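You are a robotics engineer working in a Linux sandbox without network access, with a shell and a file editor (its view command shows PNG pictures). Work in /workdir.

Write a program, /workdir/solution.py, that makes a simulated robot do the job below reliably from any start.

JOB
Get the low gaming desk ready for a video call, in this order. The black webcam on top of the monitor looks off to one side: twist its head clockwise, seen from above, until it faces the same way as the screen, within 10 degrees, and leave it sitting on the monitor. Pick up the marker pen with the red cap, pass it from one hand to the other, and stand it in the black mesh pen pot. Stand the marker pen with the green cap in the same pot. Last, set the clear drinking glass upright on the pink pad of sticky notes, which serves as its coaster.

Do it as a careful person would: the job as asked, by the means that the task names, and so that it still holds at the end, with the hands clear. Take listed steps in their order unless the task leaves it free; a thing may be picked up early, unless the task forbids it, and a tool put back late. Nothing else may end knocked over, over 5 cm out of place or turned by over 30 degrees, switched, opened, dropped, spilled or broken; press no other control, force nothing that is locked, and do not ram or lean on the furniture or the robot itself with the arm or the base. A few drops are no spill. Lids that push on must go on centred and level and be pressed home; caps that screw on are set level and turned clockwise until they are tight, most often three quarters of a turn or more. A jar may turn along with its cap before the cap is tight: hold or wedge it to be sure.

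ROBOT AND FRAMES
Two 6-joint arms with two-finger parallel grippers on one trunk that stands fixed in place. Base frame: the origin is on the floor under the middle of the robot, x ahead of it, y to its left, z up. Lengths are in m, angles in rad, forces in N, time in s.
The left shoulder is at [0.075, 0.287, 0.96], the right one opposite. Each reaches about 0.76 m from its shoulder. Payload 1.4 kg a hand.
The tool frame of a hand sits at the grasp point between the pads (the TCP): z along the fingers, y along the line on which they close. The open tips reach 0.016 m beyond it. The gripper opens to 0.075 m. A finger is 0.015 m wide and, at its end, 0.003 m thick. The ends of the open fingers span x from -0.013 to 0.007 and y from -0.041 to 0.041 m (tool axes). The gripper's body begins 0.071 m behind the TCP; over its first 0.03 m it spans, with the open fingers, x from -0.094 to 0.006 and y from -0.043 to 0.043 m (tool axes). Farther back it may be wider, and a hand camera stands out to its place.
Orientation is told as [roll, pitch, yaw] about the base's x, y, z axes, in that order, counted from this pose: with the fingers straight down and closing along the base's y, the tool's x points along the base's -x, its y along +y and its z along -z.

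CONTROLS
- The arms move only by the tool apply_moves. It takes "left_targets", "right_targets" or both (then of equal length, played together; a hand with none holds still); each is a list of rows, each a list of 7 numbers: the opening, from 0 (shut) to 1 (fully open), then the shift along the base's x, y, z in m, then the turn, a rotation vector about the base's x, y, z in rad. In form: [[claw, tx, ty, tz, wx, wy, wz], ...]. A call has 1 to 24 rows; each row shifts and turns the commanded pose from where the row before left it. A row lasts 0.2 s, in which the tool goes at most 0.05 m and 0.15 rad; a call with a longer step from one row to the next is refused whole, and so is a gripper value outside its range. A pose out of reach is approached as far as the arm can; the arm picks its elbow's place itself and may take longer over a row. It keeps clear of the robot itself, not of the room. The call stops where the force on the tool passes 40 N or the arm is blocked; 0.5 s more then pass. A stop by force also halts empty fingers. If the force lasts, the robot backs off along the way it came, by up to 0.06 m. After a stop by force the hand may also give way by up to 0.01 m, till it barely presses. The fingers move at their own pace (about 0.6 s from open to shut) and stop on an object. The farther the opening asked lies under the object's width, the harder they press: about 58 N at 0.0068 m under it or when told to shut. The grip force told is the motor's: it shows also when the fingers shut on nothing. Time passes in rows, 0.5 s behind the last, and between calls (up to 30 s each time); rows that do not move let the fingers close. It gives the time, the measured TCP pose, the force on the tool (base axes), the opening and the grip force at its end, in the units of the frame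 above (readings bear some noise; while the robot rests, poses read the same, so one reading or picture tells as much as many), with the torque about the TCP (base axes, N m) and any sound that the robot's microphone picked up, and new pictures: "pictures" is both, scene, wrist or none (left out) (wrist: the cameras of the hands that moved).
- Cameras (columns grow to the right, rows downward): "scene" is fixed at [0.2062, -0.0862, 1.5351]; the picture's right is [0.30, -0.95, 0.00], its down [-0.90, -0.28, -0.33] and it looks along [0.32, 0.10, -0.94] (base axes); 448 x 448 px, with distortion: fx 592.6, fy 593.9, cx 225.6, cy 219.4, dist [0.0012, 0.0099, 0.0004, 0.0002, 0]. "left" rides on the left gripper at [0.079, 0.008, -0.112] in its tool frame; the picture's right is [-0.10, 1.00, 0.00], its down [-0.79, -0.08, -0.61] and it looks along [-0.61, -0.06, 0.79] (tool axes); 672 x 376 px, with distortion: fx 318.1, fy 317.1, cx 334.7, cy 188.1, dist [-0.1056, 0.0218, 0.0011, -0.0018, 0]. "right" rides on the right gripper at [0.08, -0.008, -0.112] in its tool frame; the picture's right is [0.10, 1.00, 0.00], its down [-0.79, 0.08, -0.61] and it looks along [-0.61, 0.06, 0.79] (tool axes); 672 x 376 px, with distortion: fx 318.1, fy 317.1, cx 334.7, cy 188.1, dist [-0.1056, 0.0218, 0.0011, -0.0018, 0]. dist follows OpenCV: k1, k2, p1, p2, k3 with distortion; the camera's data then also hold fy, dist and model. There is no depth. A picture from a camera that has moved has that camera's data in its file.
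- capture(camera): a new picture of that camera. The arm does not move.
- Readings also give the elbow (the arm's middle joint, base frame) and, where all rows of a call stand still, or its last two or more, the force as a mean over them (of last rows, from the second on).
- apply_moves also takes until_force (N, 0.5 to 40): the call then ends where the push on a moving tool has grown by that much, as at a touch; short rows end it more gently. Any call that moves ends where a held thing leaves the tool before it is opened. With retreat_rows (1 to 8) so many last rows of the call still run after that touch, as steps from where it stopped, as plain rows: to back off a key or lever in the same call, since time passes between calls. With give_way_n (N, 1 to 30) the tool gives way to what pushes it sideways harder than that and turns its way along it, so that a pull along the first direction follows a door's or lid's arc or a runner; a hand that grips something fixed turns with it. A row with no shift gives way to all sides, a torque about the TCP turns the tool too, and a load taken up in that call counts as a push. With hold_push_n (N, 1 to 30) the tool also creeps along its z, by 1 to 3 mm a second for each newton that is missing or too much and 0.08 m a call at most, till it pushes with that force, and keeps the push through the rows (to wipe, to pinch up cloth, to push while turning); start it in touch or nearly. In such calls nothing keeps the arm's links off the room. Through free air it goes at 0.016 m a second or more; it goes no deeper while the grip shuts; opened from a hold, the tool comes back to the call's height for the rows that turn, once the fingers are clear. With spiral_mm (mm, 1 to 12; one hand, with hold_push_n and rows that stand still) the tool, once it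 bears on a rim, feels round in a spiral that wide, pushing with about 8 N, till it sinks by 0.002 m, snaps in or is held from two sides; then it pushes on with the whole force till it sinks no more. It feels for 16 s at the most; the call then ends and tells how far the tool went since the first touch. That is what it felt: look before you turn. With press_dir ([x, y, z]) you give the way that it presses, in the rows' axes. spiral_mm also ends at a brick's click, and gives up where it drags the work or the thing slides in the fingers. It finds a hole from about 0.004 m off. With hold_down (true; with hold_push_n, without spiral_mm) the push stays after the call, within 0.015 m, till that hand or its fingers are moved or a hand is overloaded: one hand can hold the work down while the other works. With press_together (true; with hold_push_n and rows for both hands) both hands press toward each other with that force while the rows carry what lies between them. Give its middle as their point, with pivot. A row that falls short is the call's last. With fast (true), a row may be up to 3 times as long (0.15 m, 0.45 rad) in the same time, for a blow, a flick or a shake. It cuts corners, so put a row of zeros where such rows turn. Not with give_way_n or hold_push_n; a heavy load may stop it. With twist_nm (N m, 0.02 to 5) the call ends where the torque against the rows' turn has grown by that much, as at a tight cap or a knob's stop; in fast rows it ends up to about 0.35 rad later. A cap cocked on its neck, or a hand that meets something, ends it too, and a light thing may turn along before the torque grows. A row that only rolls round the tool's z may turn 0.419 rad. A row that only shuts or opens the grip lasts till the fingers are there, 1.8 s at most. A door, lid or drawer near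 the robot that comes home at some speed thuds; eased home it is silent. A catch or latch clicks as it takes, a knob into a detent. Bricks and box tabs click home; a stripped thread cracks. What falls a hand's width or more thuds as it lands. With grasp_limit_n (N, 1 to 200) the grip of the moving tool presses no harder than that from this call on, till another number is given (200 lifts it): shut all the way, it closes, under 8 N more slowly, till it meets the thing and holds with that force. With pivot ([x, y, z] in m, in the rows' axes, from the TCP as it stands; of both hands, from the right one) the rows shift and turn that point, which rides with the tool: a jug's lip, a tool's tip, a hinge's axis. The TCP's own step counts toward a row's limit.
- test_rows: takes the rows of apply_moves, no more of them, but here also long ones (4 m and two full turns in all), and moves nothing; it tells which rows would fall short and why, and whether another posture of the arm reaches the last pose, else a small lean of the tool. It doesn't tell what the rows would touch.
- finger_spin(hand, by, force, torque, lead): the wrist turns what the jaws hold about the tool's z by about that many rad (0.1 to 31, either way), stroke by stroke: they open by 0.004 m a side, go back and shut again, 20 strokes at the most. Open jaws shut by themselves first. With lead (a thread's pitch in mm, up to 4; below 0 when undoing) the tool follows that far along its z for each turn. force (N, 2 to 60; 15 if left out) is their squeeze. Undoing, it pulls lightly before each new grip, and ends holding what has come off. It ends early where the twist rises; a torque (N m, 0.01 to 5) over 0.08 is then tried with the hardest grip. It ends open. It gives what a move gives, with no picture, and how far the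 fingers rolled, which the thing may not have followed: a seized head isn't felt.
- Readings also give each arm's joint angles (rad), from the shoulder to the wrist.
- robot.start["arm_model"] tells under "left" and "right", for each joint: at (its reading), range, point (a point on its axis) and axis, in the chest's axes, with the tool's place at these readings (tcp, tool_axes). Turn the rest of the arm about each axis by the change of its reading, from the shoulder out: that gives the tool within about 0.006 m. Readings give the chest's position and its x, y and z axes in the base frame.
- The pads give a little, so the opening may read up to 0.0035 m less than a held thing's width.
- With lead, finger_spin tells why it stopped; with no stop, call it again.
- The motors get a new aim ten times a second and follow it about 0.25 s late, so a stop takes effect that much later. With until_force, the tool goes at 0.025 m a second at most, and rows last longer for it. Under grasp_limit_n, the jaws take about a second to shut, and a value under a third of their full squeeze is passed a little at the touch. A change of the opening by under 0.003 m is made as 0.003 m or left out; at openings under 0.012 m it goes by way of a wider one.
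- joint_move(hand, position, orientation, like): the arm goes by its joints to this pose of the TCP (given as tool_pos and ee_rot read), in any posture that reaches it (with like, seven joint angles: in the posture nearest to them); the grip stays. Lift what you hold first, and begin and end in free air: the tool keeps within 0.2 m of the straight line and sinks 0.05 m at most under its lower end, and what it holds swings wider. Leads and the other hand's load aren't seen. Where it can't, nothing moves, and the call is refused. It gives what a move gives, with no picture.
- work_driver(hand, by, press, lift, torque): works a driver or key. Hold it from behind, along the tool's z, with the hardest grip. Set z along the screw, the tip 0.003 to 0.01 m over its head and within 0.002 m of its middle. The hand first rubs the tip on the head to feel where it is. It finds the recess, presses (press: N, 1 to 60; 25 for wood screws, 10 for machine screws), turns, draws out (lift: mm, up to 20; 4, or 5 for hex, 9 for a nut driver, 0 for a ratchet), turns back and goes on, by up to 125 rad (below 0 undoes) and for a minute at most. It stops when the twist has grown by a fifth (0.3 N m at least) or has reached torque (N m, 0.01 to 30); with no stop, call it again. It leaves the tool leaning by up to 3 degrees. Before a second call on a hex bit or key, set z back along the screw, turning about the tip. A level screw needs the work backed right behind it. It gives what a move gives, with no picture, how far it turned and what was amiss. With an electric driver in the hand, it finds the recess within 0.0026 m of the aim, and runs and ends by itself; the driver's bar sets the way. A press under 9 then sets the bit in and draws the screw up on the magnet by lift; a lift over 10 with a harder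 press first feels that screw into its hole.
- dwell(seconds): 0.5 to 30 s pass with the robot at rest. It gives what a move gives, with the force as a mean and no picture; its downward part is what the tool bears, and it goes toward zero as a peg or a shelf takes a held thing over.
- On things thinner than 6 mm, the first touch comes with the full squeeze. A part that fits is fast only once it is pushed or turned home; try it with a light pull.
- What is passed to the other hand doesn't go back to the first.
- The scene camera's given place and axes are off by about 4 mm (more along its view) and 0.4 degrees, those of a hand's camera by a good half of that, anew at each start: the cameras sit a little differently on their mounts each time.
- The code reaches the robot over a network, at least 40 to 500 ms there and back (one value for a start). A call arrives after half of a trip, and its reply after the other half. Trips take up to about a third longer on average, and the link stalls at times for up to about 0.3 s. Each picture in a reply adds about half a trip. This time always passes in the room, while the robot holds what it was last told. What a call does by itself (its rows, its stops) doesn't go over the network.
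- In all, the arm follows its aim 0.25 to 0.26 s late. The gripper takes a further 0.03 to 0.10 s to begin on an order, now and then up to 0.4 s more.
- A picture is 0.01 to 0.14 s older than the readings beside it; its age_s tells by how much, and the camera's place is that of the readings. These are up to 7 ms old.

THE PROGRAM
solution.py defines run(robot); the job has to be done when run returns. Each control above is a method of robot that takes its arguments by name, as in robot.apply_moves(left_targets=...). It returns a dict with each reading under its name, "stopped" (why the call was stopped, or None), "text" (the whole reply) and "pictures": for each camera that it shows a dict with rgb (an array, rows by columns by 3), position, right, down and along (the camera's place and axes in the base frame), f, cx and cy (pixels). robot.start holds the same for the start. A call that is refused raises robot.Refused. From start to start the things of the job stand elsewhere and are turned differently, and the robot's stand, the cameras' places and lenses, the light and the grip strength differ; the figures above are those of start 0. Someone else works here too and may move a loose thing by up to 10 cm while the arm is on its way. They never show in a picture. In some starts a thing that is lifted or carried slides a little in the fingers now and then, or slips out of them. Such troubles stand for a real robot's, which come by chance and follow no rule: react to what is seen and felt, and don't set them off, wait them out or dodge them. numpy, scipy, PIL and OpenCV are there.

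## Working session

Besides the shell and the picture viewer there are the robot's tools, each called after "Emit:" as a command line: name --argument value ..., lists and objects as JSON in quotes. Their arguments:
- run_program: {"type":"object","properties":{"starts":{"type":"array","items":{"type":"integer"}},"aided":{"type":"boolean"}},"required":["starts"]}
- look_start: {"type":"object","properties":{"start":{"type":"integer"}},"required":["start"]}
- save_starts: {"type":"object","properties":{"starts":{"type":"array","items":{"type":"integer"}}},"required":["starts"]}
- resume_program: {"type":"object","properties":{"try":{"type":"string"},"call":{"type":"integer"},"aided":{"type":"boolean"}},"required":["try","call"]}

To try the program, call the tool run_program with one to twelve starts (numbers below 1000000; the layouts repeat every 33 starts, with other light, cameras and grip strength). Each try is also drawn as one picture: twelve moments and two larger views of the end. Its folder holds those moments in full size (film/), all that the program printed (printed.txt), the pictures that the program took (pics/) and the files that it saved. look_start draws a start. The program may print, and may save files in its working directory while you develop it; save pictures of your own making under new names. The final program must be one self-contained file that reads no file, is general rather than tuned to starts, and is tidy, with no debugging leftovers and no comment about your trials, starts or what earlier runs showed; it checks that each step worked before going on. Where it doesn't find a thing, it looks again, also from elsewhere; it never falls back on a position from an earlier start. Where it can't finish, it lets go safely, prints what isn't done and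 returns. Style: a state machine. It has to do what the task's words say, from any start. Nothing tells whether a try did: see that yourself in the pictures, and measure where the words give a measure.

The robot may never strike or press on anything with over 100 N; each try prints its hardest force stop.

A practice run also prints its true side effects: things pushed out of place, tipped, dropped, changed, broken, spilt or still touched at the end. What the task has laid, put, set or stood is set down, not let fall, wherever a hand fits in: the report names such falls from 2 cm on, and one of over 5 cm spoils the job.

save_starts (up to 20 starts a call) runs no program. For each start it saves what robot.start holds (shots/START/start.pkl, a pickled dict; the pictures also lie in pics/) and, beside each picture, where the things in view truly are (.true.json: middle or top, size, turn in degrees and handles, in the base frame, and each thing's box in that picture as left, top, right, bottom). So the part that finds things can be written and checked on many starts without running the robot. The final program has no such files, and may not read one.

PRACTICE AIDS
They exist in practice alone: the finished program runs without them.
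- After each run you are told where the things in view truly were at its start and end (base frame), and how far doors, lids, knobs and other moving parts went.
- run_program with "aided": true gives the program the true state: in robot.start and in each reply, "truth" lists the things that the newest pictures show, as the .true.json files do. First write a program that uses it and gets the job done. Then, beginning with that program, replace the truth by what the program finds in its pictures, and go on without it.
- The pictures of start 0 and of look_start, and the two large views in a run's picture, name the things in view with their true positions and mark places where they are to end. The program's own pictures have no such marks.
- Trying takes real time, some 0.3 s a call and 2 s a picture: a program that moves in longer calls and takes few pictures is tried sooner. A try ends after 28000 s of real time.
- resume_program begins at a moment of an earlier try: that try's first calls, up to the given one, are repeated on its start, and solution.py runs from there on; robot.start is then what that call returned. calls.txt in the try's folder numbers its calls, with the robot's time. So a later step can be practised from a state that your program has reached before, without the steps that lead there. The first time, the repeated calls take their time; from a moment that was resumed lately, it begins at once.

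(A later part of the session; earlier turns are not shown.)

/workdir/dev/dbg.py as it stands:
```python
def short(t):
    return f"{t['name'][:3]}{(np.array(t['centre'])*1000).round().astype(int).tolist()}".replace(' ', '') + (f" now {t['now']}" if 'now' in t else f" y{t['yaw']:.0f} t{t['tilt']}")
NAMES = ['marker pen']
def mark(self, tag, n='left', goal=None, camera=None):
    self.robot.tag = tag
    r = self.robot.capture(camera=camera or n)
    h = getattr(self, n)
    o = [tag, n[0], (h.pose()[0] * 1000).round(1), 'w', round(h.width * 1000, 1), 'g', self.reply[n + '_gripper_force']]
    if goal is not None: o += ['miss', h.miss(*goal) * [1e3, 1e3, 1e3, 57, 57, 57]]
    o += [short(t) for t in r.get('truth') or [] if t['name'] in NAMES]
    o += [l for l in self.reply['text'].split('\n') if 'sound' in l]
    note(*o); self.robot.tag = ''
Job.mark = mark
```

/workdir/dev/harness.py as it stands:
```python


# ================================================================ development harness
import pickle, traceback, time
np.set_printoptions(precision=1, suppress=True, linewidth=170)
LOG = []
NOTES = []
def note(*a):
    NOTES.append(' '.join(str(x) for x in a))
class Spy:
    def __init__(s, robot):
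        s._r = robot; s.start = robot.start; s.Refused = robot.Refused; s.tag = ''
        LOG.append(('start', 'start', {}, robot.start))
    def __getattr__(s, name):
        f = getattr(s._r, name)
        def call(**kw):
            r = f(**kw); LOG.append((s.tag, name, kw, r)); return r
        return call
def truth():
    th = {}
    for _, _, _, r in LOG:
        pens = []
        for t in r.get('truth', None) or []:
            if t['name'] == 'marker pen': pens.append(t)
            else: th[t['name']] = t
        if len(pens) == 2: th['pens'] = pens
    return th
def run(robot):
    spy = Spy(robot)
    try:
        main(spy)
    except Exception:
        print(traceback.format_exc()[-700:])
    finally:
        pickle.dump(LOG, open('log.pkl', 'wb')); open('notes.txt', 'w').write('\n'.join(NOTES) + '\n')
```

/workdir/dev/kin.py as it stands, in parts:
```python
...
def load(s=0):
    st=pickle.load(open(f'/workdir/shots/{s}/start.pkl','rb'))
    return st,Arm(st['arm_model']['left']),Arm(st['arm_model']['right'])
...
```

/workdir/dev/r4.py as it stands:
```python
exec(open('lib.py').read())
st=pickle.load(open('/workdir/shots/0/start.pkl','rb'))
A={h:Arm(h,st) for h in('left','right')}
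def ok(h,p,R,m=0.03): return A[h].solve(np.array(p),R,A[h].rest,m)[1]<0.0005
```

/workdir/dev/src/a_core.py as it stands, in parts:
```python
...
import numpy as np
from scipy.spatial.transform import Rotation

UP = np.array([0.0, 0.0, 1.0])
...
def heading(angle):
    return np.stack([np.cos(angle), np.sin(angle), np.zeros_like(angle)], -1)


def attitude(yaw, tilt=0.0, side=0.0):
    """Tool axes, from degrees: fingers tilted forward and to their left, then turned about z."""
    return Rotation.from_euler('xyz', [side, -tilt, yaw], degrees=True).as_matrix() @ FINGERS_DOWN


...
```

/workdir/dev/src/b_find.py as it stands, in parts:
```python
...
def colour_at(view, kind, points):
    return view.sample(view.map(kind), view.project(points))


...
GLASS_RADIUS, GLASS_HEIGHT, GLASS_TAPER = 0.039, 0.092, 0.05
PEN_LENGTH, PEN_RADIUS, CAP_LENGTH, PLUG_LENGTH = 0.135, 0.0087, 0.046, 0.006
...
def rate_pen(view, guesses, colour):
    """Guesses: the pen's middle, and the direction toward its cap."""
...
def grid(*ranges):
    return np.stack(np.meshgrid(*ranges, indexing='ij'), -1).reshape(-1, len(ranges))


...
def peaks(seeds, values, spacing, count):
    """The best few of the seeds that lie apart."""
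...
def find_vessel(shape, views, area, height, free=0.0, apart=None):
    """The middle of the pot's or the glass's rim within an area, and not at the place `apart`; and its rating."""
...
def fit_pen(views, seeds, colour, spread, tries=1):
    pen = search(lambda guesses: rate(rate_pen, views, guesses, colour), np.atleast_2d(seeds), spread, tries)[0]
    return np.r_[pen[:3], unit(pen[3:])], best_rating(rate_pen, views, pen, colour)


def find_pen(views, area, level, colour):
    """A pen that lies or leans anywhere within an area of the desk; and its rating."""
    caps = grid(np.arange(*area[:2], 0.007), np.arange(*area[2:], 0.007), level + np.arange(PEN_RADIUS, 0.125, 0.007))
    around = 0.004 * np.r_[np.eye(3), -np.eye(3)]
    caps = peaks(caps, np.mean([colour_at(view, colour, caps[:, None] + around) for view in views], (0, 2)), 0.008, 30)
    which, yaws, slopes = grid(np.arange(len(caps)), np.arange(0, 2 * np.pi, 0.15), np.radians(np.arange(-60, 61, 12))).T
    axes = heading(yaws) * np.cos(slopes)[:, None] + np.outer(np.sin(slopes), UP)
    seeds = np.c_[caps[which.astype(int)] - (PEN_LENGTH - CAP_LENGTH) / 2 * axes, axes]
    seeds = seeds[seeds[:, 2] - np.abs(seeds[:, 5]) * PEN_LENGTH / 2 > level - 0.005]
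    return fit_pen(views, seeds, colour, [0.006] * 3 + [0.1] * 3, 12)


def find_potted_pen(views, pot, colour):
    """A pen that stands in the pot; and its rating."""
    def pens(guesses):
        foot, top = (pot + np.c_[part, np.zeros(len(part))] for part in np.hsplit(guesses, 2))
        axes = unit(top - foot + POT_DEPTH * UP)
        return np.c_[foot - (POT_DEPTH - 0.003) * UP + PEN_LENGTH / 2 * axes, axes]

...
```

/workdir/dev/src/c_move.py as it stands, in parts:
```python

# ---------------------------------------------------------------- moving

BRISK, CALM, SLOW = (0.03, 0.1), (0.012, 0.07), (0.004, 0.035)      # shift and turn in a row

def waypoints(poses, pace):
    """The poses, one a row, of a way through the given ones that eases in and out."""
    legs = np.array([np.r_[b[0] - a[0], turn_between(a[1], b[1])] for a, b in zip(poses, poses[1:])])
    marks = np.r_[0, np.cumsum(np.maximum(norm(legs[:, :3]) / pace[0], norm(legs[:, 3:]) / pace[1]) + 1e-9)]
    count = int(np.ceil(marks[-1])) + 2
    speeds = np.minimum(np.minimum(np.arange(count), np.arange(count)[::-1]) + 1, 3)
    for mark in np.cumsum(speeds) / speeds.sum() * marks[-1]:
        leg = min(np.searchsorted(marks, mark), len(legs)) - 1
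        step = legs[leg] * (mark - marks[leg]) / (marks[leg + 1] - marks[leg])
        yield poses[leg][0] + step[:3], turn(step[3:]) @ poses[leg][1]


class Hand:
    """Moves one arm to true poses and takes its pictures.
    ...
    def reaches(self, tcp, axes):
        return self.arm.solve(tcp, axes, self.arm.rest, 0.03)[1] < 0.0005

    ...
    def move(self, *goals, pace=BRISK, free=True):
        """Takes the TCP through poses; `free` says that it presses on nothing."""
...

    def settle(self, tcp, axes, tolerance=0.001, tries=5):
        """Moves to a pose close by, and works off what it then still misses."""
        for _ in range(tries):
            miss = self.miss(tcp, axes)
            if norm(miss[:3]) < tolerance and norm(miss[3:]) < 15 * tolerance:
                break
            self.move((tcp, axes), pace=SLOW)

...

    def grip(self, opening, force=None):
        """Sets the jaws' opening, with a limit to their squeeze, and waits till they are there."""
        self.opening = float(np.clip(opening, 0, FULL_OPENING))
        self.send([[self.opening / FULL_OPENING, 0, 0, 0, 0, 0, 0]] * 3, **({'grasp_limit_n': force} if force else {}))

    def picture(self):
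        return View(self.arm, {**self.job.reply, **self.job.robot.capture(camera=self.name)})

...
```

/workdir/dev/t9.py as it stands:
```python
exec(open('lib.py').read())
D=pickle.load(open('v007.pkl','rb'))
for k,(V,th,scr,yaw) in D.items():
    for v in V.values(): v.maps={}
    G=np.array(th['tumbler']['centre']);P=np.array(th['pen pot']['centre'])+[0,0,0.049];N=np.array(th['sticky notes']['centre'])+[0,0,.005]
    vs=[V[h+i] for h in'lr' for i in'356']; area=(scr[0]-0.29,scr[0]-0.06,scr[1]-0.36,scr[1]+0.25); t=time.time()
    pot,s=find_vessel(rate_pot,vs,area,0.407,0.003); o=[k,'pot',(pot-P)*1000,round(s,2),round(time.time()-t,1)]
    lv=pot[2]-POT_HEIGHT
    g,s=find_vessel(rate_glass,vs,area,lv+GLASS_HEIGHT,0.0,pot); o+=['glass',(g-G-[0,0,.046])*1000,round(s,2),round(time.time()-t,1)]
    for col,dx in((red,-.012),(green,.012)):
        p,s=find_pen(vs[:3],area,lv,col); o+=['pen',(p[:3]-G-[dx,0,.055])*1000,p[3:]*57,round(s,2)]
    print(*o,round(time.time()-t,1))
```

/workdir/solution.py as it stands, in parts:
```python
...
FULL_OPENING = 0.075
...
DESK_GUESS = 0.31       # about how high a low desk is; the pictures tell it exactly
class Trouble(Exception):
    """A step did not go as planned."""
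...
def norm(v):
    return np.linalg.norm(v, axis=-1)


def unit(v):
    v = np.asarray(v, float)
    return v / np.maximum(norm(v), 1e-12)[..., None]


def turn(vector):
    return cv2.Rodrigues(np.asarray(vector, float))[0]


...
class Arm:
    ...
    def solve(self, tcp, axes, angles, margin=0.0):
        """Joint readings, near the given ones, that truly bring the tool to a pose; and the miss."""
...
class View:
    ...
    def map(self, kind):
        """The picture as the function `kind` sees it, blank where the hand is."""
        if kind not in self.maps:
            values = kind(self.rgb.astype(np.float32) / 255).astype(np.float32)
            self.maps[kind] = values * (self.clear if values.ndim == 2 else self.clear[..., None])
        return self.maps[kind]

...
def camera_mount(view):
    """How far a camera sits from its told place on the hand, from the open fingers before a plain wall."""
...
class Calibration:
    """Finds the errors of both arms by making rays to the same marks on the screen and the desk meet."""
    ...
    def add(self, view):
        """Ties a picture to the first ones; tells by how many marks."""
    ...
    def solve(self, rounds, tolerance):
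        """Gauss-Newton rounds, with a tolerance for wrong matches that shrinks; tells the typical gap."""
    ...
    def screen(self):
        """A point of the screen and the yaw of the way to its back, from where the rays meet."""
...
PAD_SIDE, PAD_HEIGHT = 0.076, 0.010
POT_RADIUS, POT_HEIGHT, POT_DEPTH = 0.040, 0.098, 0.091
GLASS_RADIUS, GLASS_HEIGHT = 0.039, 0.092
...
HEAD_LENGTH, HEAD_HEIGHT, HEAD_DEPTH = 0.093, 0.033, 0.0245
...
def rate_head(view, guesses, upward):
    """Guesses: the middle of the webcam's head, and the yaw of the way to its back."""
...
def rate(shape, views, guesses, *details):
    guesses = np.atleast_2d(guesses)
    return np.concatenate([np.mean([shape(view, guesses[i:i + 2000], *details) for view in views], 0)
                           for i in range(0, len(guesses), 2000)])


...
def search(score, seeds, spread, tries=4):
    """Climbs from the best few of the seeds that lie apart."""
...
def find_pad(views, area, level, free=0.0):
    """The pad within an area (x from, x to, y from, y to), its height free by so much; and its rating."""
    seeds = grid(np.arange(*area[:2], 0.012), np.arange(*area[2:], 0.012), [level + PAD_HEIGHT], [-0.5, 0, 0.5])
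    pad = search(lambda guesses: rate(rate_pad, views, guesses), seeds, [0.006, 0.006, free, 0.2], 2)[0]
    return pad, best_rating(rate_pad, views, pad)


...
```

View /workdir/dev/a.png

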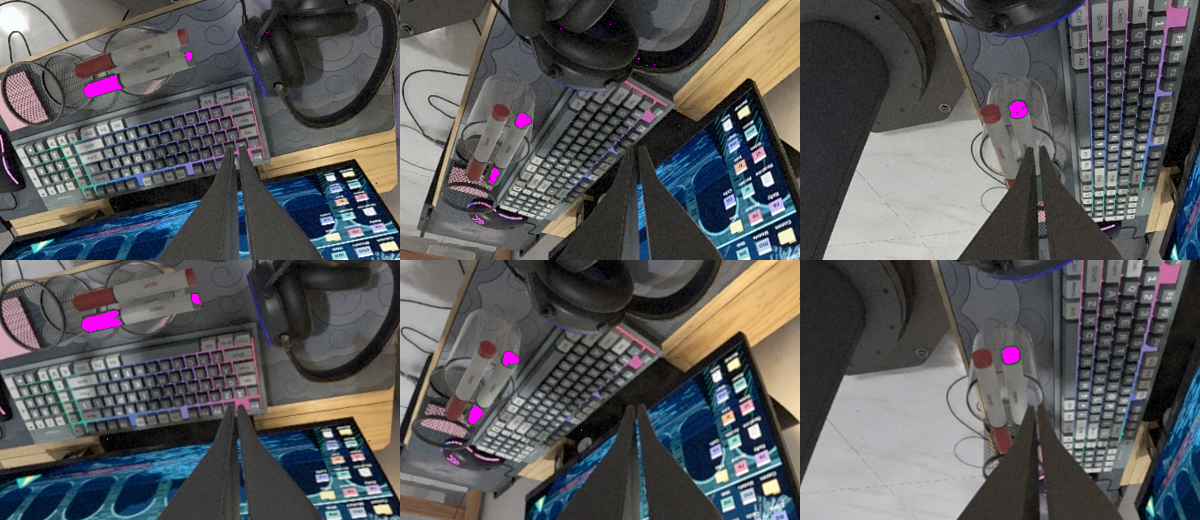

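```bash
cd /workdir/dev; python3 - <<'E'
s=open('src/b_find.py').read()
a=s.index('    caps = grid('); b=s.index('    seeds = seeds[seeds[:, 2] - np.abs')
s=s[:a]+'''    spots = grid(np.arange(*area[:2], 0.007), np.arange(*area[2:], 0.007), level + np.arange(PEN_RADIUS, 0.125, 0.007))
    around = 0.004 * np.r_[np.eye(3), -np.eye(3)]
    spots = peaks(spots, np.mean([colour_at(view, colour, spots[:, None] + around) for view in views], (0, 2)), 0.008, 16)
    which, yaws, slopes, ends = grid(np.arange(len(spots)), np.arange(0, 2 * np.pi, 0.15), np.radians(np.arange(-60, 61, 12)),
                                     [CAP_LENGTH - PEN_LENGTH, PEN_LENGTH - PLUG_LENGTH]).T
    axes = heading(yaws) * np.cos(slopes)[:, None] + np.outer(np.sin(slopes), UP)
    seeds = np.c_[spots[which.astype(int)] + ends[:, None] / 2 * axes, axes]
'''+s[b:]
s+='''

def cap_rating(views, pen, colour):
    """How much of a pen's cap has this colour, in the picture that shows it best."""
    cap = pen[:3] + np.linspace(PEN_LENGTH / 2 - 0.03, PEN_LENGTH / 2, 12)[:, None] * pen[3:]
    return max(colour_at(view, colour, cap).mean() for view in views)
'''
open('src/b_find.py','w').write(s)

s=open('src/c_move.py').read()
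s=s.replace('''# ---------------------------------------------------------------- moving
''','''# ---------------------------------------------------------------- room to move
# Bodies are sets of balls: rows of x, y, z and radius.

def balls(points, radius):
    return np.c_[points, np.broadcast_to(radius, len(points))]


def hand_balls(tcp, axes, opening):
    finger = [(x, side * (opening / 2 + radius), z, radius) for side in (-1, 1)
              for z, radius, back in ((0.014, 0.002, -0.008), (0.003, 0.0025, -0.009), (-0.012, 0.006, -0.012),
                                      (-0.03, 0.012, -0.018), (-0.055, 0.018, -0.03)) for x in (0.006 - radius, back)]
    body = np.array(finger + [(-0.044, 0, -0.11, 0.05), (-0.044, 0, -0.17, 0.05), (0.08, 0, -0.12, 0.025)])
    return balls(tcp + body[:, :3] @ axes.T, body[:, 3])


def pen_balls(pen):
    return balls(pen[:3] + np.linspace(-0.059, 0.059, 20)[:, None] * pen[3:], PEN_RADIUS + 0.0005)


def vessel_balls(rim, depths=(0, 0.03, 0.06, 0.085)):
    ring = rim[:3] + GLASS_RADIUS * heading(np.arange(48) * np.pi / 24)
    return balls(np.vstack([ring - depth * UP for depth in depths]), 0.002)


def gap(first, second):
    return np.min(cdist(first[:, :3], second[:, :3]) - first[:, 3:] - second[:, 3])


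# ---------------------------------------------------------------- moving
''')
open('src/c_move.py','w').write(s)
s=open('src/a_core.py').read()
s=s.replace('from scipy.spatial.transform','from scipy.spatial.distance import cdist\nfrom scipy.spatial.transform')
open('src/a_core.py','w').write(s)
E
python3 t9.py
cat > r7.py <<'E'
exec(open('r4.py').read())
# hand-over poses and looks
for gx in(0.305,0.355,0.405):
  for y in(0.03,0.0,-0.03):
    p=np.array([gx+0.02,y,0.543]); t=p+[0,-0.045,0.032]
    print(gx,y,ok('left',p,attitude(-90,70)),[ok('right',t-b*attitude(90,70)[:,2],attitude(90,70)) for b in(0,0.07)],ok('right',t+[-0.05,-0.08,0.04],attitude(50,45)))
def lp(pt,yaw,tilt,d):
    R=attitude(yaw,tilt); return pt-R@[-0.025,0,d],R
for G in((0.305,-0.01),(0.305,0.09),(0.405,0.09),(0.355,0.04)):
    g=np.r_[G,0.405]; pot=g+[-0.01,-0.135,0]; pad=g+[0,-0.235,0]
    for h,sg in(('left',1),('right',-1)):
      print(G,h,[[next((d for d in np.arange(0.15,0.35,0.02).round(2).tolist() if ok(h,*lp(pt,sg*y,t,d))),None) for y,t in((0,-10),(0,5),(-45,15),(-90,15),(-90,35))] for pt in(g,pot,pad)])
E
python3 r7.py
```

```text
4 pot [-11.2  -7.8   0.4] 0.64 1.6 glass [-7.7 -9.5  0.4] 0.4 2.6 pen [-5.7 -8.  -2. ] [ -1.4 -57.   -1.5] 0.88 pen [-5.2 -8.4 -2.5] [ -1.3 -56.9  -2.6] 0.85 6.9
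13 pot [-22.5  -3.1   2.3] 0.65 1.6 glass [-19.3  -3.7   2.3] 0.48 2.6 pen [-17.5  -3.7   0.4] [ -1.2 -57.   -1.3] 0.86 pen [-14.3  47.3 -19.9] [-3.7 28.4 49.3] 0.63 6.8
2 pot [-11.1   3.4   0.5] 0.58 1.5 glass [-12.8   2.6   0.5] 0.29 2.6 pen [-10.8   2.8   0.3] [  1.1 -57.   -1.9] 0.99 pen [-10.6   2.8  -1.3] [  1.2 -56.9  -2.9] 0.93 6.8
22 pot [-10.1   4.8  -1.4] 0.59 1.5 glass [-11.1   4.2  -1.4] 0.35 2.6 pen [-8.8  4.9 -2.8] [  0.9 -57.   -2.1] 0.93 pen [-8.6  5.3 -4. ] [  1.3 -56.9  -3.1] 0.92 6.9
5 pot [-9.7  4.7  1.6] 0.62 1.7 glass [-12.3   3.8   1.6] 0.43 2.7 pen [-10.4   4.7  -0.7] [  1.1 -56.9  -2.4] 1.04 pen [-10.5   5.3   0.2] [  1.3 -56.9  -2.1] 0.98 7.0
0.305 0.03 True [np.True_, np.True_] True
0.305 0.0 True [np.True_, np.True_] False
0.305 -0.03 True [np.True_, np.True_] False
0.355 0.03 True [np.True_, np.True_] True
0.355 0.0 True [np.True_, np.True_] True
0.355 -0.03 True [np.True_, np.True_] True
0.405 0.03 True [np.True_, np.True_] True
0.405 0.0 True [np.True_, np.True_] True
0.405 -0.03 True [np.True_, np.True_] True
(0.305, -0.01) left [[0.15, 0.15, 0.15, 0.15, 0.15], [None, 0.15, 0.15, 0.15, 0.15], [None, None, 0.19, 0.19, 0.15]]
(0.305, -0.01) right [[0.15, 0.15, 0.15, 0.15, 0.15], [0.15, 0.15, 0.15, 0.15, 0.15], [0.15, 0.15, 0.15, 0.15, None]]
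(0.305, 0.09) left [[0.15, 0.15, 0.15, 0.15, 0.15], [0.15, 0.15, 0.15, 0.15, 0.15], [None, 0.15, 0.15, 0.15, 0.15]]
(0.305, 0.09) right [[0.19, 0.15, 0.15, 0.15, 0.15], [0.15, 0.15, 0.15, 0.15, 0.15], [0.15, 0.15, 0.15, 0.15, 0.15]]
(0.405, 0.09) left [[0.15, 0.15, 0.15, 0.15, 0.15], [None, 0.15, 0.15, 0.15, 0.15], [None, None, 0.15, 0.15, 0.15]]
(0.405, 0.09) right [[None, 0.17, 0.15, 0.15, 0.15], [0.15, 0.15, 0.15, 0.15, 0.15], [0.15, 0.15, 0.15, 0.15, 0.15]]
(0.355, 0.04) left [[0.15, 0.15, 0.15, 0.15, 0.15], [None, 0.15, 0.15, 0.15, 0.15], [None, None, 0.15, 0.17, 0.15]]
(0.355, 0.04) right [[0.19, 0.15, 0.15, 0.15, 0.15], [0.15, 0.15, 0.15, 0.15, 0.15], [0.15, 0.15, 0.15, 0.15, 0.15]]
```

```bash
cd /workdir/dev; cat > t10.py <<'E'
exec(open('lib.py').read())
V,th,scr,yaw=pickle.load(open('v007.pkl','rb'))['13']
for v in V.values(): v.maps={}
vs=[V['l'+i] for i in'356']; G=np.array(th['tumbler']['centre'])
p,s=fit_pen(vs,np.r_[G+[.012-.0175,-.0037,.055],0,-1,0],green,[.002]*3+[.02]*3); print(p*1000,[round(rate_pen(v,p[None],green)[0],2) for v in vs])
area=(scr[0]-0.29,scr[0]-0.06,scr[1]-0.36,scr[1]+0.25)
o=peaks
def peaks(*a):
    r=o(*a); print((r*1000).round()[:12]); return r
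q,s=find_pen(vs,area,0.3103,green); print(q*1000,[round(rate_pen(v,q[None],green)[0],2) for v in vs])
E
python3 t10.py
```

```text
[ 299.7  -13.9  408.3  -18.3 -999.2  -34.4] [np.float64(0.88), np.float64(0.69), np.float64(0.19)]
[[300.  45. 403.]
 [300.  52. 417.]
 [300. -88. 389.]
 [300. -74. 403.]
 [300. -60. 410.]
 [300.  31. 389.]
 [300. -46. 417.]
 [300.  66. 424.]
 [293. -46. 431.]
 [300. -60. 424.]
 [300. -74. 417.]
 [300.  17. 375.]]
[[ 302.   30.  378.  -40.  498.  866.]
 [ 308.   10.  377. -184.  788.  588.]
 [ 303.   30.  398.  -64.  806.  588.]
 [ 302.  -44.  356.  -42. -668.  743.]
 [ 295.   74.  456.  118. -486. -866.]
 [ 289.   17.  370.  242.  624.  743.]
 [ 303.  -30.  389.  -62. -998.    0.]
 [ 312.   -6.  365.  190. -786. -588.]
 [ 296.  -16.  410.   87. -996.    0.]
 [ 309.   -3.  417. -211. -978.    0.]
 [ 305.  -38.  371. -105. -489.  866.]
 [ 315.   -7.  371. -338.  849.  407.]]
[302.6  37.4 389.3 -63.3 498.4 864.6] [np.float64(0.56), np.float64(0.7), np.float64(0.52)]
```

```bash
cd /workdir/dev; cat > src/d_job.py <<'E'


# ---------------------------------------------------------------- the job

# Poses of the left hand, as TCP and attitude; the right hand's are their mirror image about MIDDLE_Y.
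MIDDLE_Y = -0.035
SURVEY = [((0.37, 0.08, 0.80), (10, 8, 10)), ((0.40, 0.22, 0.80), (-55, 20, 0)), ((0.35, 0.10, 0.66), (-5, -15, 0)),
          ((0.33, 0.06, 0.57), (15, 30, 0)), ((0.34, 0.22, 0.58), (-45, 20, 0)), ((0.33, 0.15, 0.55), (-90, 15, 0)),
          ((0.37, 0.12, 0.60), (-75, 60, 0))]
WALL_LOOKS = [((0.41, 0.17, 0.87), (-10, 45, 0)), ((0.42, 0.14, 0.93), (-15, 55, 0)), ((0.42, 0.22, 0.93), (5, 55, 0))]
ASIDE, PARKED = ((0.35, 0.22, 0.66), (-30, 20, 0)), ((0.35, 0.25, 0.86), (-10, 10, 0))
DESK_LOOKS = [(0, -5, 0.24), (-45, 15, 0.19), (-90, 15, 0.17)]      # yaw, tilt and distance from the thing

WEBCAM_LEAN = 0.05      # the webcam sits on the monitor leaning back by this much
STEPS = [('turn the webcam', 'find_webcam', None), ('pass the red pen over and stand it in the pot', 'find_pen', red),
         ('stand the green pen in the pot', 'find_pen', green), ('set the glass on the pad', 'find_glass', None)]
TRIES = 5


def around(place, reach):
    return place[0] - reach, place[0] + reach, place[1] - reach, place[1] + reach


def backed(pose, distance, rise=0.0):
    """A pose that lies back along the fingers from another, and higher."""
    return pose[0] - distance * pose[1][:, 2] + rise * UP, pose[1]


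def pen_in_hand(holds, pose):
    """Pens in the base frame, from holds: the pen's middle in tool axes, and its cap's angle from z toward x."""
    angle = holds[..., 3]
    axis = np.stack([np.sin(angle), 0 * angle, np.cos(angle)], -1)
    return np.concatenate([pose[0] + holds[..., :3] @ pose[1].T, axis @ pose[1].T], -1)


def hold_of(pen, pose):
    middle, axis = (pen[:3] - pose[0]) @ pose[1], pen[3:] @ pose[1]
    return np.array([middle[0], 0.0, middle[2], np.arctan2(axis[0], axis[2])])


class Job:
    """The states of the job: each does its part, checks it and tells the state to go on with."""

    def __init__(self, robot):
        self.robot, self.reply = robot, robot.start
        self.left, self.right = Hand('left', self), Hand('right', self)
        self.calibration = Calibration([self.left.arm, self.right.arm])
        self.steps, self.step, self.colour, self.tries = list(STEPS), 'survey the desk', None, 0
        self.pens, self.holder = {}, None

    def next_step(self):
        if not self.steps:
            return 'finish'
        self.step, state, self.colour = self.steps.pop(0)
        self.tries = 0
        return state

    # ------------------------------------------------------------ getting about and looking

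    def other(self, hand):
        return self.right if hand is self.left else self.left

    def mirrored(self, hand, tcp, angles):
        if hand is self.left:
            return np.array(tcp), attitude(*angles)
        return np.array([tcp[0], 2 * MIDDLE_Y - tcp[1], tcp[2]]), attitude(-angles[0], angles[1], -angles[2])

    def travel(self, hand, goal, pace=BRISK):
        """Goes to a pose by a way that passes over the things on the desk and round the robot's chest."""
        (tcp, axes), clear, way = hand.pose(), DESK_GUESS + 0.2, []
        if tcp[2] < clear:
            way.append((np.r_[tcp[:2], clear], axes))
        if (tcp[2] > 0.72) != (goal[0][2] > 0.72):
            way.append(self.mirrored(hand, *ASIDE))
        if goal[0][2] < clear:
            way.append((np.r_[goal[0][:2], clear], goal[1]))
        hand.move(*way, goal, pace=pace)

    def make_way(self, hand):
        """Takes a hand from over the middle of the desk."""
        aside = self.mirrored(hand, *ASIDE)
        if abs(hand.pose()[0][1] - MIDDLE_Y) < 0.2:
            self.travel(hand, aside)

    def look_at(self, hand, point, yaw, tilt, distance):
        """A picture of a point of the desk; the yaw is the left hand's."""
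        for further, more in grid(np.arange(0, 0.2, 0.02), [0, 10, 20]):
            axes = attitude(yaw if hand is self.left else -yaw, tilt + more)
            tcp = np.r_[point[:2], self.level + 0.1] - axes @ [-0.025, 0, distance + further]
            tcp[0] = np.clip(tcp[0], 0.32 if tcp[2] > 0.6 else 0.28, self.screen[0] - 0.13)
            if hand.reaches(tcp, axes):
                break
        hand.opening = FULL_OPENING
        self.travel(hand, (tcp, axes))
        return hand.look()

    def seek(self, name, hand, point, find, sure):
        """Looks at a point, and then all over the desk, till `find` is sure of a thing; also tells the pictures."""
        views, row = [], np.mean(self.area[:2]) - 0.02
        for looker, place in ((hand, point), (self.right, (row, MIDDLE_Y - 0.13)), (self.left, (row, MIDDLE_Y + 0.13))):
            self.make_way(self.other(looker))
            for look in DESK_LOOKS:
                views.append(self.look_at(looker, place, *look))
                if len(views) > 1:
                    thing, rating = find(views[-3:])
                    note('seek', name, thing[:3] * 1000, thing[3:] * 57.3, round(rating, 2))  #dbg
                    if rating > sure:
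                        return thing, views[-3:]
        raise Trouble(f'the {name} was not found')

    def pot_in(self, views):
        return find_vessel(rate_pot, views, self.area, self.level + POT_HEIGHT, apart=self.glass)

    def glass_in(self, views):
        return find_vessel(rate_glass, views, self.area, self.level + GLASS_HEIGHT, apart=self.pot)

    # ------------------------------------------------------------ survey

    def survey(self):
        self.left.move((np.array([0.34, 0.26, 0.95]), attitude(0)))
        views = []
        for hand in (self.right, self.left):
            hand.opening = FULL_OPENING
            for place in WALL_LOOKS:
                hand.move(self.mirrored(hand, *place))
                mount = camera_mount(hand.picture())
                if mount is not None:
                    hand.arm.mount = mount
                    break
            hand.opening = 0.003
            for place in SURVEY:
                hand.move(self.mirrored(hand, *place))
                views.append(hand.picture())
                self.calibration.add(views[-1])
            self.travel(hand, self.mirrored(hand, *PARKED))
        if self.calibration.solve(20, 0.1) > 0.002:
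            raise Trouble('the pictures of the survey do not agree')
        self.screen, self.screen_yaw = self.calibration.screen()
        self.area = np.repeat(self.screen[:2], 2) + [-0.29, -0.06, -0.36, 0.25]
        views = [view for index, view in enumerate(views) if index % len(SURVEY) in (2, 4, 5)]
        self.pad, pad_rating = find_pad(views, self.area, DESK_GUESS, 0.008)
        self.pot, pot_rating = find_vessel(rate_pot, views, self.area, self.pad[2] - PAD_HEIGHT + POT_HEIGHT, 0.003)
        if pad_rating < 0.4 or pot_rating < 0.4:
            raise Trouble('the pad and the pot were not found')
        self.level = self.pot[2] - POT_HEIGHT
        self.glass = self.glass_in(views)[0]
        self.pens = {colour: find_pen(views, self.area, self.level, colour)[0] for colour in (red, green)}
        note('survey', self.screen * 1000, self.pad[:3] * 1000, round(pad_rating, 2), self.pot * 1000, round(pot_rating, 2), self.glass * 1000, *[p[:3] * 1000 for p in self.pens.values()])  #dbg
        return self.next_step()

    # ------------------------------------------------------------ webcam

    def fit_head(self, views, seeds):
        up = unit(UP + WEBCAM_LEAN * heading(self.screen_yaw))
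        head, rating = search(lambda guesses: rate(rate_head, views, guesses, up), seeds, [0.003] * 3 + [0.1])
        head[3] = (head[3] - self.screen_yaw + np.pi / 2) % np.pi - np.pi / 2 + self.screen_yaw
        note('head', head[:3] * 1000, np.degrees(head[3] - self.screen_yaw).round(1), round(rating, 2), [round(float(rate_head(v, head[None], up)[0]), 2) for v in views])  #dbg
        return head, rating

    def find_webcam(self):
        left, face, views = self.left, self.screen[0], []
        left.opening = FULL_OPENING
        seeds = grid([face + 0.005], np.arange(-0.15, 0.22, 0.004), np.arange(0.70, 0.78, 0.004), np.radians([-30, 0, 30, 60]))
        for y, z, yaw in ((0.16, 0.85, -25), (0.03, 0.85, 0), (0.1, 0.88, -10), (-0.02, 0.87, -10)):
            self.travel(left, (np.array([max(face - 0.12, 0.41), y, z]), attitude(yaw, 25)))
            views.append(left.look())
            if len(views) > 1:
                self.head, rating = self.fit_head(views, seeds)
                if rating > 0.35:
                    self.mark('head')  #dbg
                    return 'twist_webcam' if abs(self.head[3] - self.screen_yaw) > np.radians(5) else self.next_step()
        raise Trouble('the webcam was not found')

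    def head_grip(self, yaw, tilt, lean, sink=0.0):
        """The hand's pose on the webcam's head when that has this yaw; tilt and lean in degrees."""
        leaning = turn(np.radians(lean) * np.cross(UP, heading(self.screen_yaw)))
        return self.head[:3] + (0.004 - sink) * UP - 0.002 * heading(yaw), leaning @ attitude(np.degrees(yaw) - 90, tilt)

    def twist_webcam(self):
        """Turns the head while pressing it down a little, which keeps its clip seated on the monitor."""
        left = self.left
        for hold in ((40, 2), (44, 0), (46, -3), (47, -6)):
            if left.reaches(*self.head_grip(self.screen_yaw, *hold)):
                break
        pose = self.head_grip(self.head[3], *hold)
        left.opening = 0.065
        left.move(backed(pose, 0.06, 0.04))
        left.look()
        left.move(backed(pose, 0.05), pace=CALM)
        left.look()
        self.head = self.fit_head(self.calibration.views[-4:], self.head[None])[0]
        pose = self.head_grip(self.head[3], *hold)
        left.creep(pose, 0.05, 2)
        left.settle(pose)
        left.grip(0, 12)
        self.mark('hgrip', 'left', pose)  #dbg
        if abs(left.width - HEAD_DEPTH) < 0.008:
            end = self.screen_yaw - np.copysign(np.radians(2), self.head[3] - self.screen_yaw)
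            left.move(*[self.head_grip(yaw, *hold, sink=0.005) for yaw in np.linspace(self.head[3], end, 10)],
                      pace=SLOW, free=False)
            pose = self.head_grip(end, *hold)
        left.grip(FULL_OPENING)
        left.move(backed(pose, 0.02, 0.045), backed(pose, 0.04, 0.09), pace=SLOW)
        return self.again('find_webcam')

    def again(self, state):
        """Goes back to a state that checks the step and, where it has to, does it once more."""
        self.tries += 1
        return state if self.tries <= TRIES else 'give_up'

    # ------------------------------------------------------------ pens

    def in_pot(self, pen):
        return pen[5] ** 2 > 0.5 and norm(pen[:2] - self.pot[:2]) < POT_RADIUS

    def other_pen(self):
        return self.pens[green if self.colour is red else red]

    def find_pen(self):
        def find(views):
            return find_pen(views, self.area, self.level, self.colour)

        self.pens[self.colour], views = self.seek('pen', self.left, self.pens[self.colour], find, 0.75)
        if self.colour is red:
            pen, rating = find_pen(views, self.area, self.level, green)
            if rating > 0.6:
                self.pens[green] = pen
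        return 'pick_pen'

    def pen_grip(self):
        """The left hand's pose on the pen, and its opening: narrow and off to one side where a pen lies next to it."""
        pen, other = self.pens[self.colour], self.other_pen()
        axes = attitude(np.degrees(np.arctan2(pen[4], pen[3])), 25)
        tcp = pen[:3] - 0.005 * pen[3:] + 0.007 * UP
        tcp[2] = max(tcp[2], self.level + 0.019)
        if gap(pen_balls(pen), pen_balls(other)) > 0.015:
            return (tcp, axes), 0.034
        return (tcp + 0.002 * np.sign((pen[:3] - other[:3]) @ axes[:, 1]) * axes[:, 1], axes), 0.024

    def pick_pen(self):
        left, colour, views = self.left, self.colour, []
        self.make_way(self.right)
        pose, left.opening = self.pen_grip()
        self.travel(left, backed(pose, 0.12))
        for distance in (0.07, 0.035):
            left.move(backed(pose, distance), pace=SLOW)
            views.append(left.look())
            self.pens[colour] = fit_pen(views, self.pens[colour], colour, [0.002, 0.002, 0, 0.02, 0.02, 0])[0]
            note('near', self.pens[colour] * 1000, rate(rate_pen, views[-1:], self.pens[colour], colour).round(2).tolist())  #dbg
            if rate(rate_pen, views[-1:], self.pens[colour], colour)[0] < 0.5:
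                raise Trouble('the pen is not where it was seen')
            pose = self.pen_grip()[0]
        left.settle(backed(pose, 0.03), 0.0006)
        left.creep(pose, 0.03, 3)
        self.mark('at', 'left', pose)  #dbg
        left.grip(0, 30)
        self.holder, self.hold = left, hold_of(self.pens[colour], left.pose())
        left.move(backed(pose, 0, 0.04), pace=SLOW)
        self.mark('up', 'left')  #dbg
        self.check_pen_held(left)
        return 'pass_pen'

    def check_pen_held(self, hand):
        if not 0.012 < hand.width < 0.023:
            raise Trouble(f'the pen is not in the {hand.name} hand')

    def fit_hold(self, views):
        """Finds how the pen now sits in the hand that holds it, from pictures taken since that hand last moved."""
        pose = self.holder.pose()
        slides, twists = grid(np.arange(-0.03, 0.031, 0.005), np.arange(-0.6, 0.61, 0.1)).T
        angles = self.hold[3] + twists
        along = np.c_[np.sin(angles), 0 * angles, np.cos(angles)]
        slides = slides + self.hold[:3] @ [np.sin(self.hold[3]), 0, np.cos(self.hold[3])]
        seeds = np.c_[slides[:, None] * along + [0, 0, 0.003], angles]
        hold, rating = search(lambda holds: rate(rate_pen, views, pen_in_hand(holds, pose), self.colour),
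                              np.r_[seeds, self.hold[None]], [0.003, 0.002, 0.003, 0.05])
        note('hold', self.hold * [1e3, 1e3, 1e3, 57.3], '->', hold * [1e3, 1e3, 1e3, 57.3], [round(float(rate_pen(v, pen_in_hand(hold[None], pose), self.colour)[0]), 2) for v in views])  #dbg
        if rating < 0.35:
            raise Trouble('the pen was not seen in the hand')
        self.hold = hold

    def taking_pose(self):
        """The right hand's pose on the raised end of the pen that the left hand holds."""
        pose = self.left.pose()
        pen = pen_in_hand(self.hold, pose)
        axis = pen[3:] * np.sign(pen[5])
        along = max(PEN_LENGTH / 2 - 0.02, (pose[0] - pen[:3]) @ axis + 0.04)
        return pen[:3] + along * axis, attitude(np.degrees(np.arctan2(-axis[1], -axis[0])), np.degrees(np.arccos(axis[2])) + 25)

    def pass_pen(self):
        left, right = self.left, self.right
        tilt = 135 + np.degrees(self.hold[3]) % 180 - 180
        left.move((np.array([self.screen[0] - 0.17, 0.02, self.level + 0.235]), attitude(-90, tilt)), pace=CALM)
        self.check_pen_held(left)
        views, pose = [left.look()], self.taking_pose()
        right.opening = 0.04
        self.travel(right, (pose[0] + [-0.04, -0.08, 0.04], attitude(50, 45)))
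        views.append(right.look())
        right.move(backed(pose, 0.07, 0.02))
        views.append(right.look())
        self.fit_hold(views)
        pose = self.taking_pose()
        right.creep(pose, 0.05, 2)
        right.settle(pose, 0.0015, 2)
        self.mark('take', 'right', pose)  #dbg
        right.grip(0, 30)
        self.check_pen_held(right)
        self.holder, self.hold = right, hold_of(pen_in_hand(self.hold, left.pose()), right.pose())
        left.grip(0.05)
        left.move(backed(left.pose(), 0.05), pace=CALM)
        self.mark('taken', 'right')  #dbg
        self.check_pen_held(right)
        return 'stand_pen'

    def standing_pose(self, yaw, lean, ahead, aside):
        """The right hand's pose, and the pen's, with the pen's foot on the pot's floor and its top leaning back."""
        forward = heading(np.radians(yaw))
        axes = attitude(yaw, lean + (np.degrees(self.hold[3]) + 90) % 180 - 90)
        pen = pen_in_hand(self.hold * [1, 0, 1, 1], (np.zeros(3), axes))
        foot = self.pot + ahead * forward + aside * np.cross(UP, forward) - (POT_DEPTH - 0.002) * UP
        tcp = foot + PEN_LENGTH / 2 * np.sign(pen[5]) * pen[3:] - pen[:3]
        return (tcp, axes), np.r_[tcp + pen[:3], pen[3:]]

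    def plan_standing(self):
        """The way to stand the pen that leaves the most room, and leans it away from the glass and the pad."""
        things = np.r_[vessel_balls(self.pot), vessel_balls(self.glass), pen_balls(self.other_pen())]

        def merit(way):
            pose, pen = self.standing_pose(*way)
            top = self.pot[:2] - 0.06 * heading(np.radians(way[0]))[:2]
            room = gap(np.r_[pen_balls(pen), hand_balls(*pose, 0.028)], things)
            return min(room, 0.008) + 0.04 * min(norm(top - self.pad[:2]), norm(top - self.glass[:2])) + 4e-5 * way[1]

        ways = grid(np.arange(-30, 61, 15), [8, 15, 22], np.arange(-0.012, 0.021, 0.008), np.arange(-0.021, 0.022, 0.003))
        for way in sorted(ways, key=merit, reverse=True):
            pose, pen = self.standing_pose(*way)
            if self.right.reaches(*pose):
                note('way', way * [1, 1, 1e3, 1e3], 'room', round(1e3 * gap(np.r_[pen_balls(pen), hand_balls(*pose, 0.028)], things), 1))  #dbg
                return pose, pen
        raise Trouble('the pot is out of reach')

    def stand_pen(self):
        left, right = self.left, self.right
        pose, pen = self.plan_standing()
        views = [self.look_at(left, self.pot + [0, 0.03, 0], -90, 25, 0.25)]
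        right.move(backed(pose, 0, 0.16), pace=CALM)
        self.check_pen_held(right)
        views = [left.look(), right.look()]
        self.fit_hold(views)
        pot, rating = self.pot_in(views[:1])
        note('pot', pot * 1000, round(rating, 2))  #dbg
        if rating < 0.3:
            raise Trouble('the pot was not seen')
        if norm(pot - self.pot) > 0.01:
            self.pot = pot
            return self.again('stand_pen')
        pose, pen = self.plan_standing()
        axis = pen[3:] / pen[5]
        right.move((pose[0] + 0.12 * axis, pose[1]), pace=CALM)
        right.settle((pose[0] + 0.105 * axis, pose[1]), 0.0015)
        for height in (0.07, 0.035, 0.012, 0.0):
            right.move((pose[0] + height * axis, pose[1]), pace=CALM, free=height > 0.05)
        self.mark('in', 'right', pose)  #dbg
        right.grip(0.028)
        self.holder = None
        right.move(backed(pose, 0.025, 0.03), backed(pose, 0.025, 0.08), pace=CALM)
        return 'check_pen'

    def check_pen(self):
        views = [self.look_at(self.right, self.pot, 0, 5, 0.17), self.left.look()]
        pot, rating = self.pot_in(views)
        self.pens[self.colour], pen_rating = find_potted_pen(views, pot, self.colour)
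        note('check', pot * 1000, round(rating, 2), self.pens[self.colour] * 1000, round(pen_rating, 2), round(cap_rating(views, self.pens[self.colour], self.colour), 2))  #dbg
        self.mark('checked', 'right')  #dbg
        if rating < 0.3 or pen_rating < 0.4 or cap_rating(views, self.pens[self.colour], self.colour) < 0.5:
            raise Trouble('the pen was not seen in the pot')
        self.pot = pot
        return self.next_step()

    # ------------------------------------------------------------ glass

    def find_glass(self):
        self.pad = self.seek('pad', self.right, self.pad, lambda views: find_pad(views, self.area, self.level), 0.5)[0]
        self.glass = self.seek('glass', self.right, self.glass, self.glass_in, 0.4)[0]
        return 'pick_glass'

    def glass_grip(self, rim, yaw, side, tilt):
        """The pose that pinches the glass's wall, on the hand's left (side 1) or right (-1) of its middle."""
        forward = heading(np.radians(yaw))
        outward = side * np.cross(UP, forward)
        return (rim[:3] + (GLASS_RADIUS - 0.0015) * outward - 0.004 * forward - 0.007 * UP,
                turn(-side * GLASS_TAPER * forward) @ attitude(yaw, tilt))

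    def glass_grips(self, hand, rim, ways):
        """Those of the ways to pinch the glass at a place that a hand can take, the roomiest first."""
        things = np.vstack([vessel_balls(self.pot), *map(pen_balls, self.pens.values())])

        def merit(way):
            room = gap(hand_balls(*self.glass_grip(rim, *way), 0.022), things)
            return min(room, 0.02) - 1e-4 * abs(way[0]) - 2e-4 * abs(way[2] - 30)

        return (way for way in sorted(ways, key=merit, reverse=True)
                if merit(way) > -0.005 and hand.reaches(*self.glass_grip(rim, *way)))

    def plan_carry(self, hand, start, goal):
        """The ways in which a hand takes the glass at one place and sets it at another; None if it can't."""
        yaws = np.arange(-45, 46, 15)
        for taking in self.glass_grips(hand, start, grid(yaws, [-1 if hand is self.right else 1], [25, 30, 35, 40])):
            setting = next(self.glass_grips(hand, goal, grid(yaws, taking[1:2], taking[2:])), None)
            if setting is not None:
                return hand, taking, goal, setting
        return None

    def plan_glass(self):
        """Straight to the pad where a hand reaches both places, else first a little way toward the right hand."""
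        on_pad = np.r_[self.pad[:2], self.level + PAD_HEIGHT + GLASS_HEIGHT]
        plan = self.plan_carry(self.right, self.glass, on_pad) or self.plan_carry(self.left, self.glass, on_pad)
        for shift in np.arange(0.015, 0.15, 0.005):
            between = np.r_[self.glass[:2] - [0, shift], self.level + GLASS_HEIGHT]
            if not plan and norm(between - self.pot) > 0.088 and self.plan_carry(self.right, between + [0, 0.006, 0], on_pad):
                plan = self.plan_carry(self.left, self.glass, between)
        if not plan:
            raise Trouble('the glass cannot be brought to the pad')
        return plan

    def pick_glass(self):
        hand, taking, self.goal, self.setting = self.plan_glass()
        note('plan', hand.name, taking, self.goal * 1000, self.setting)  #dbg
        self.make_way(self.other(hand))
        pose = self.glass_grip(self.glass, *taking)
        hand.opening = 0.022
        self.travel(hand, backed(pose, 0.07, 0.03))
        view = hand.look()
        glass, rating = find_vessel(rate_glass, [view], around(self.glass, 0.012), self.glass[2])
        note('near', glass * 1000, round(rating, 2))  #dbg
        if rating < 0.3:
            raise Trouble('the glass is not where it was seen')
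        self.glass = glass
        pose = self.glass_grip(self.glass, *taking)
        hand.creep(pose, 0.05, 3)
        hand.settle(pose, 0.0015, 2)
        self.mark('gat', hand.name, pose)  #dbg
        hand.grip(0, 30)
        self.mark('ggrip', hand.name, pose)  #dbg
        self.holder = hand
        hand.move(backed(pose, 0, 0.02), pace=SLOW)
        self.mark('gup', hand.name, backed(pose, 0, 0.02))  #dbg
        return 'set_glass'

    def set_glass(self):
        hand = self.holder
        pose = self.glass_grip(self.goal, *self.setting)
        if norm(self.goal - self.glass) > 0.08:
            start = hand.pose()
            top = self.level + 0.245
            hand.move((np.r_[start[0][:2], top], start[1]), (np.r_[pose[0][:2], top], pose[1]), backed(pose, 0, 0.02), pace=CALM)
        else:
            hand.move(backed(pose, 0, 0.015), pace=SLOW)
        self.mark('ghover', hand.name, backed(pose, 0, 0.02))  #dbg
        self.robot.tag = 'gobs'; self.look_at(self.other(hand), self.goal + [0, 0.17 if hand is self.right else -0.17, 0], -20, -5, 0.25); self.robot.tag = ''  #dbg
        hand.settle(backed(pose, 0, 0.006), 0.0015)
        self.mark('glow', hand.name, backed(pose, 0, 0.006))  #dbg
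        hand.move(backed(pose, 0, -0.006), pace=SLOW, free=False)
        self.mark('gdown', hand.name, pose)  #dbg
        hand.grip(0.02)
        self.mark('gopen', hand.name, pose)  #dbg
        self.holder, self.glass = None, self.goal
        hand.move(backed(pose, 0.015, 0.03), backed(pose, 0.02, 0.08), pace=CALM)
        self.mark('gout', hand.name)  #dbg
        return 'check_glass' if norm(self.goal[:2] - self.pad[:2]) < 0.01 else self.again('find_glass')

    def check_glass(self):
        def find(views):
            return find_vessel(rate_glass, views, around(self.pad, 0.05), self.level + PAD_HEIGHT + GLASS_HEIGHT, apart=self.pot)

        self.glass, views = self.seek('glass', self.right, self.pad, find, 0.4)
        pad, rating = find_pad(views, self.area, self.level)
        note('pad', pad[:3] * 1000, round(rating, 2))  #dbg
        if norm(self.glass[:2] - pad[:2]) > 0.012:
            raise Trouble('the glass does not stand on the middle of the pad')
        return self.next_step()

    # ------------------------------------------------------------ ending

    def finish(self):
        for hand in (self.left, self.right):
            self.travel(hand, self.mirrored(hand, *ASIDE))
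        print('The job is done.')
        return None

    def give_up(self):
        print('Not done:', self.step)
        return None


def run(robot):
    job, state = Job(robot), 'survey'
    while state:
        note('==', state, 'call', len(LOG))  #dbg
        try:
            state = getattr(job, state)()
        except (Trouble, robot.Refused) as trouble:
            print(f'{state}: {trouble}')
            note('TROUBLE', trouble); job.mark('trouble', 'left'); job.mark('trouble', 'right'); job.mark('trouble', 'left', None, 'scene')  #dbg
            state = 'give_up'
E
python3 - <<'E'
s=open('/workdir/dev/src/c_move.py').read()
a=s.index('    def settle'); b=s.index('    def grip')
s=s[:a]+'''    def settle(self, pose, tolerance=0.001, tries=5):
        """Moves to a pose close by, and works off what it then still misses."""
        for _ in range(tries):
            miss = self.miss(*pose)
            if norm(miss[:3]) < tolerance and norm(miss[3:]) < 15 * tolerance:
                break
            self.move(pose, pace=SLOW)

    def creep(self, pose, distance, steps):
        """Comes along the fingers to a pose in steps, each of which mends the miss of the one before."""
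        for left in np.linspace(distance, 0, steps + 1)[1:]:
            self.move(backed(pose, left), pace=SLOW)

'''+s[b:]
s=s.replace('''def waypoints(''','''def backed(pose, distance, rise=0.0):
    """A pose that lies back along the fingers from another, and higher."""
    return pose[0] - distance * pose[1][:, 2] + rise * UP, pose[1]


def waypoints(''')
open('/workdir/dev/src/c_move.py','w').write(s)
s=open('/workdir/dev/src/d_job.py').read()
a=s.index('def backed'); b=s.index('def pen_in_hand')
open('/workdir/dev/src/d_job.py','w').write(s[:a]+s[b:])
s=open('/workdir/dev/harness.py').read()
s=s.replace("def run(robot):\n    spy","main = run\ndef run(robot):\n    spy")
open('/workdir/dev/harness.py','w').write(s)
E
cat > build.sh <<'E'
#!/bin/bash
# usage: build.sh [experiment files...]   (no args: the final program)
cd /workdir/dev
if [ $# -eq 0 ]; then cat src/*.py | grep -v '#dbg$' > ../solution.py; else cat src/*.py harness.py "$@" > ../solution.py; fi
python3 -m py_compile ../solution.py && rm -rf ../__pycache__
E
sed -i "s/^NAMES = .*/NAMES = lambda tag: ['webcam head', 'webcam'] if tag[0] == 'h' else ['tumbler', 'sticky notes', 'pen pot'] if tag[0] == 'g' else ['marker pen']/; s/in NAMES\]/in NAMES(tag)]/" dbg.py
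./build.sh dbg.py
```

```text
(no output)
```

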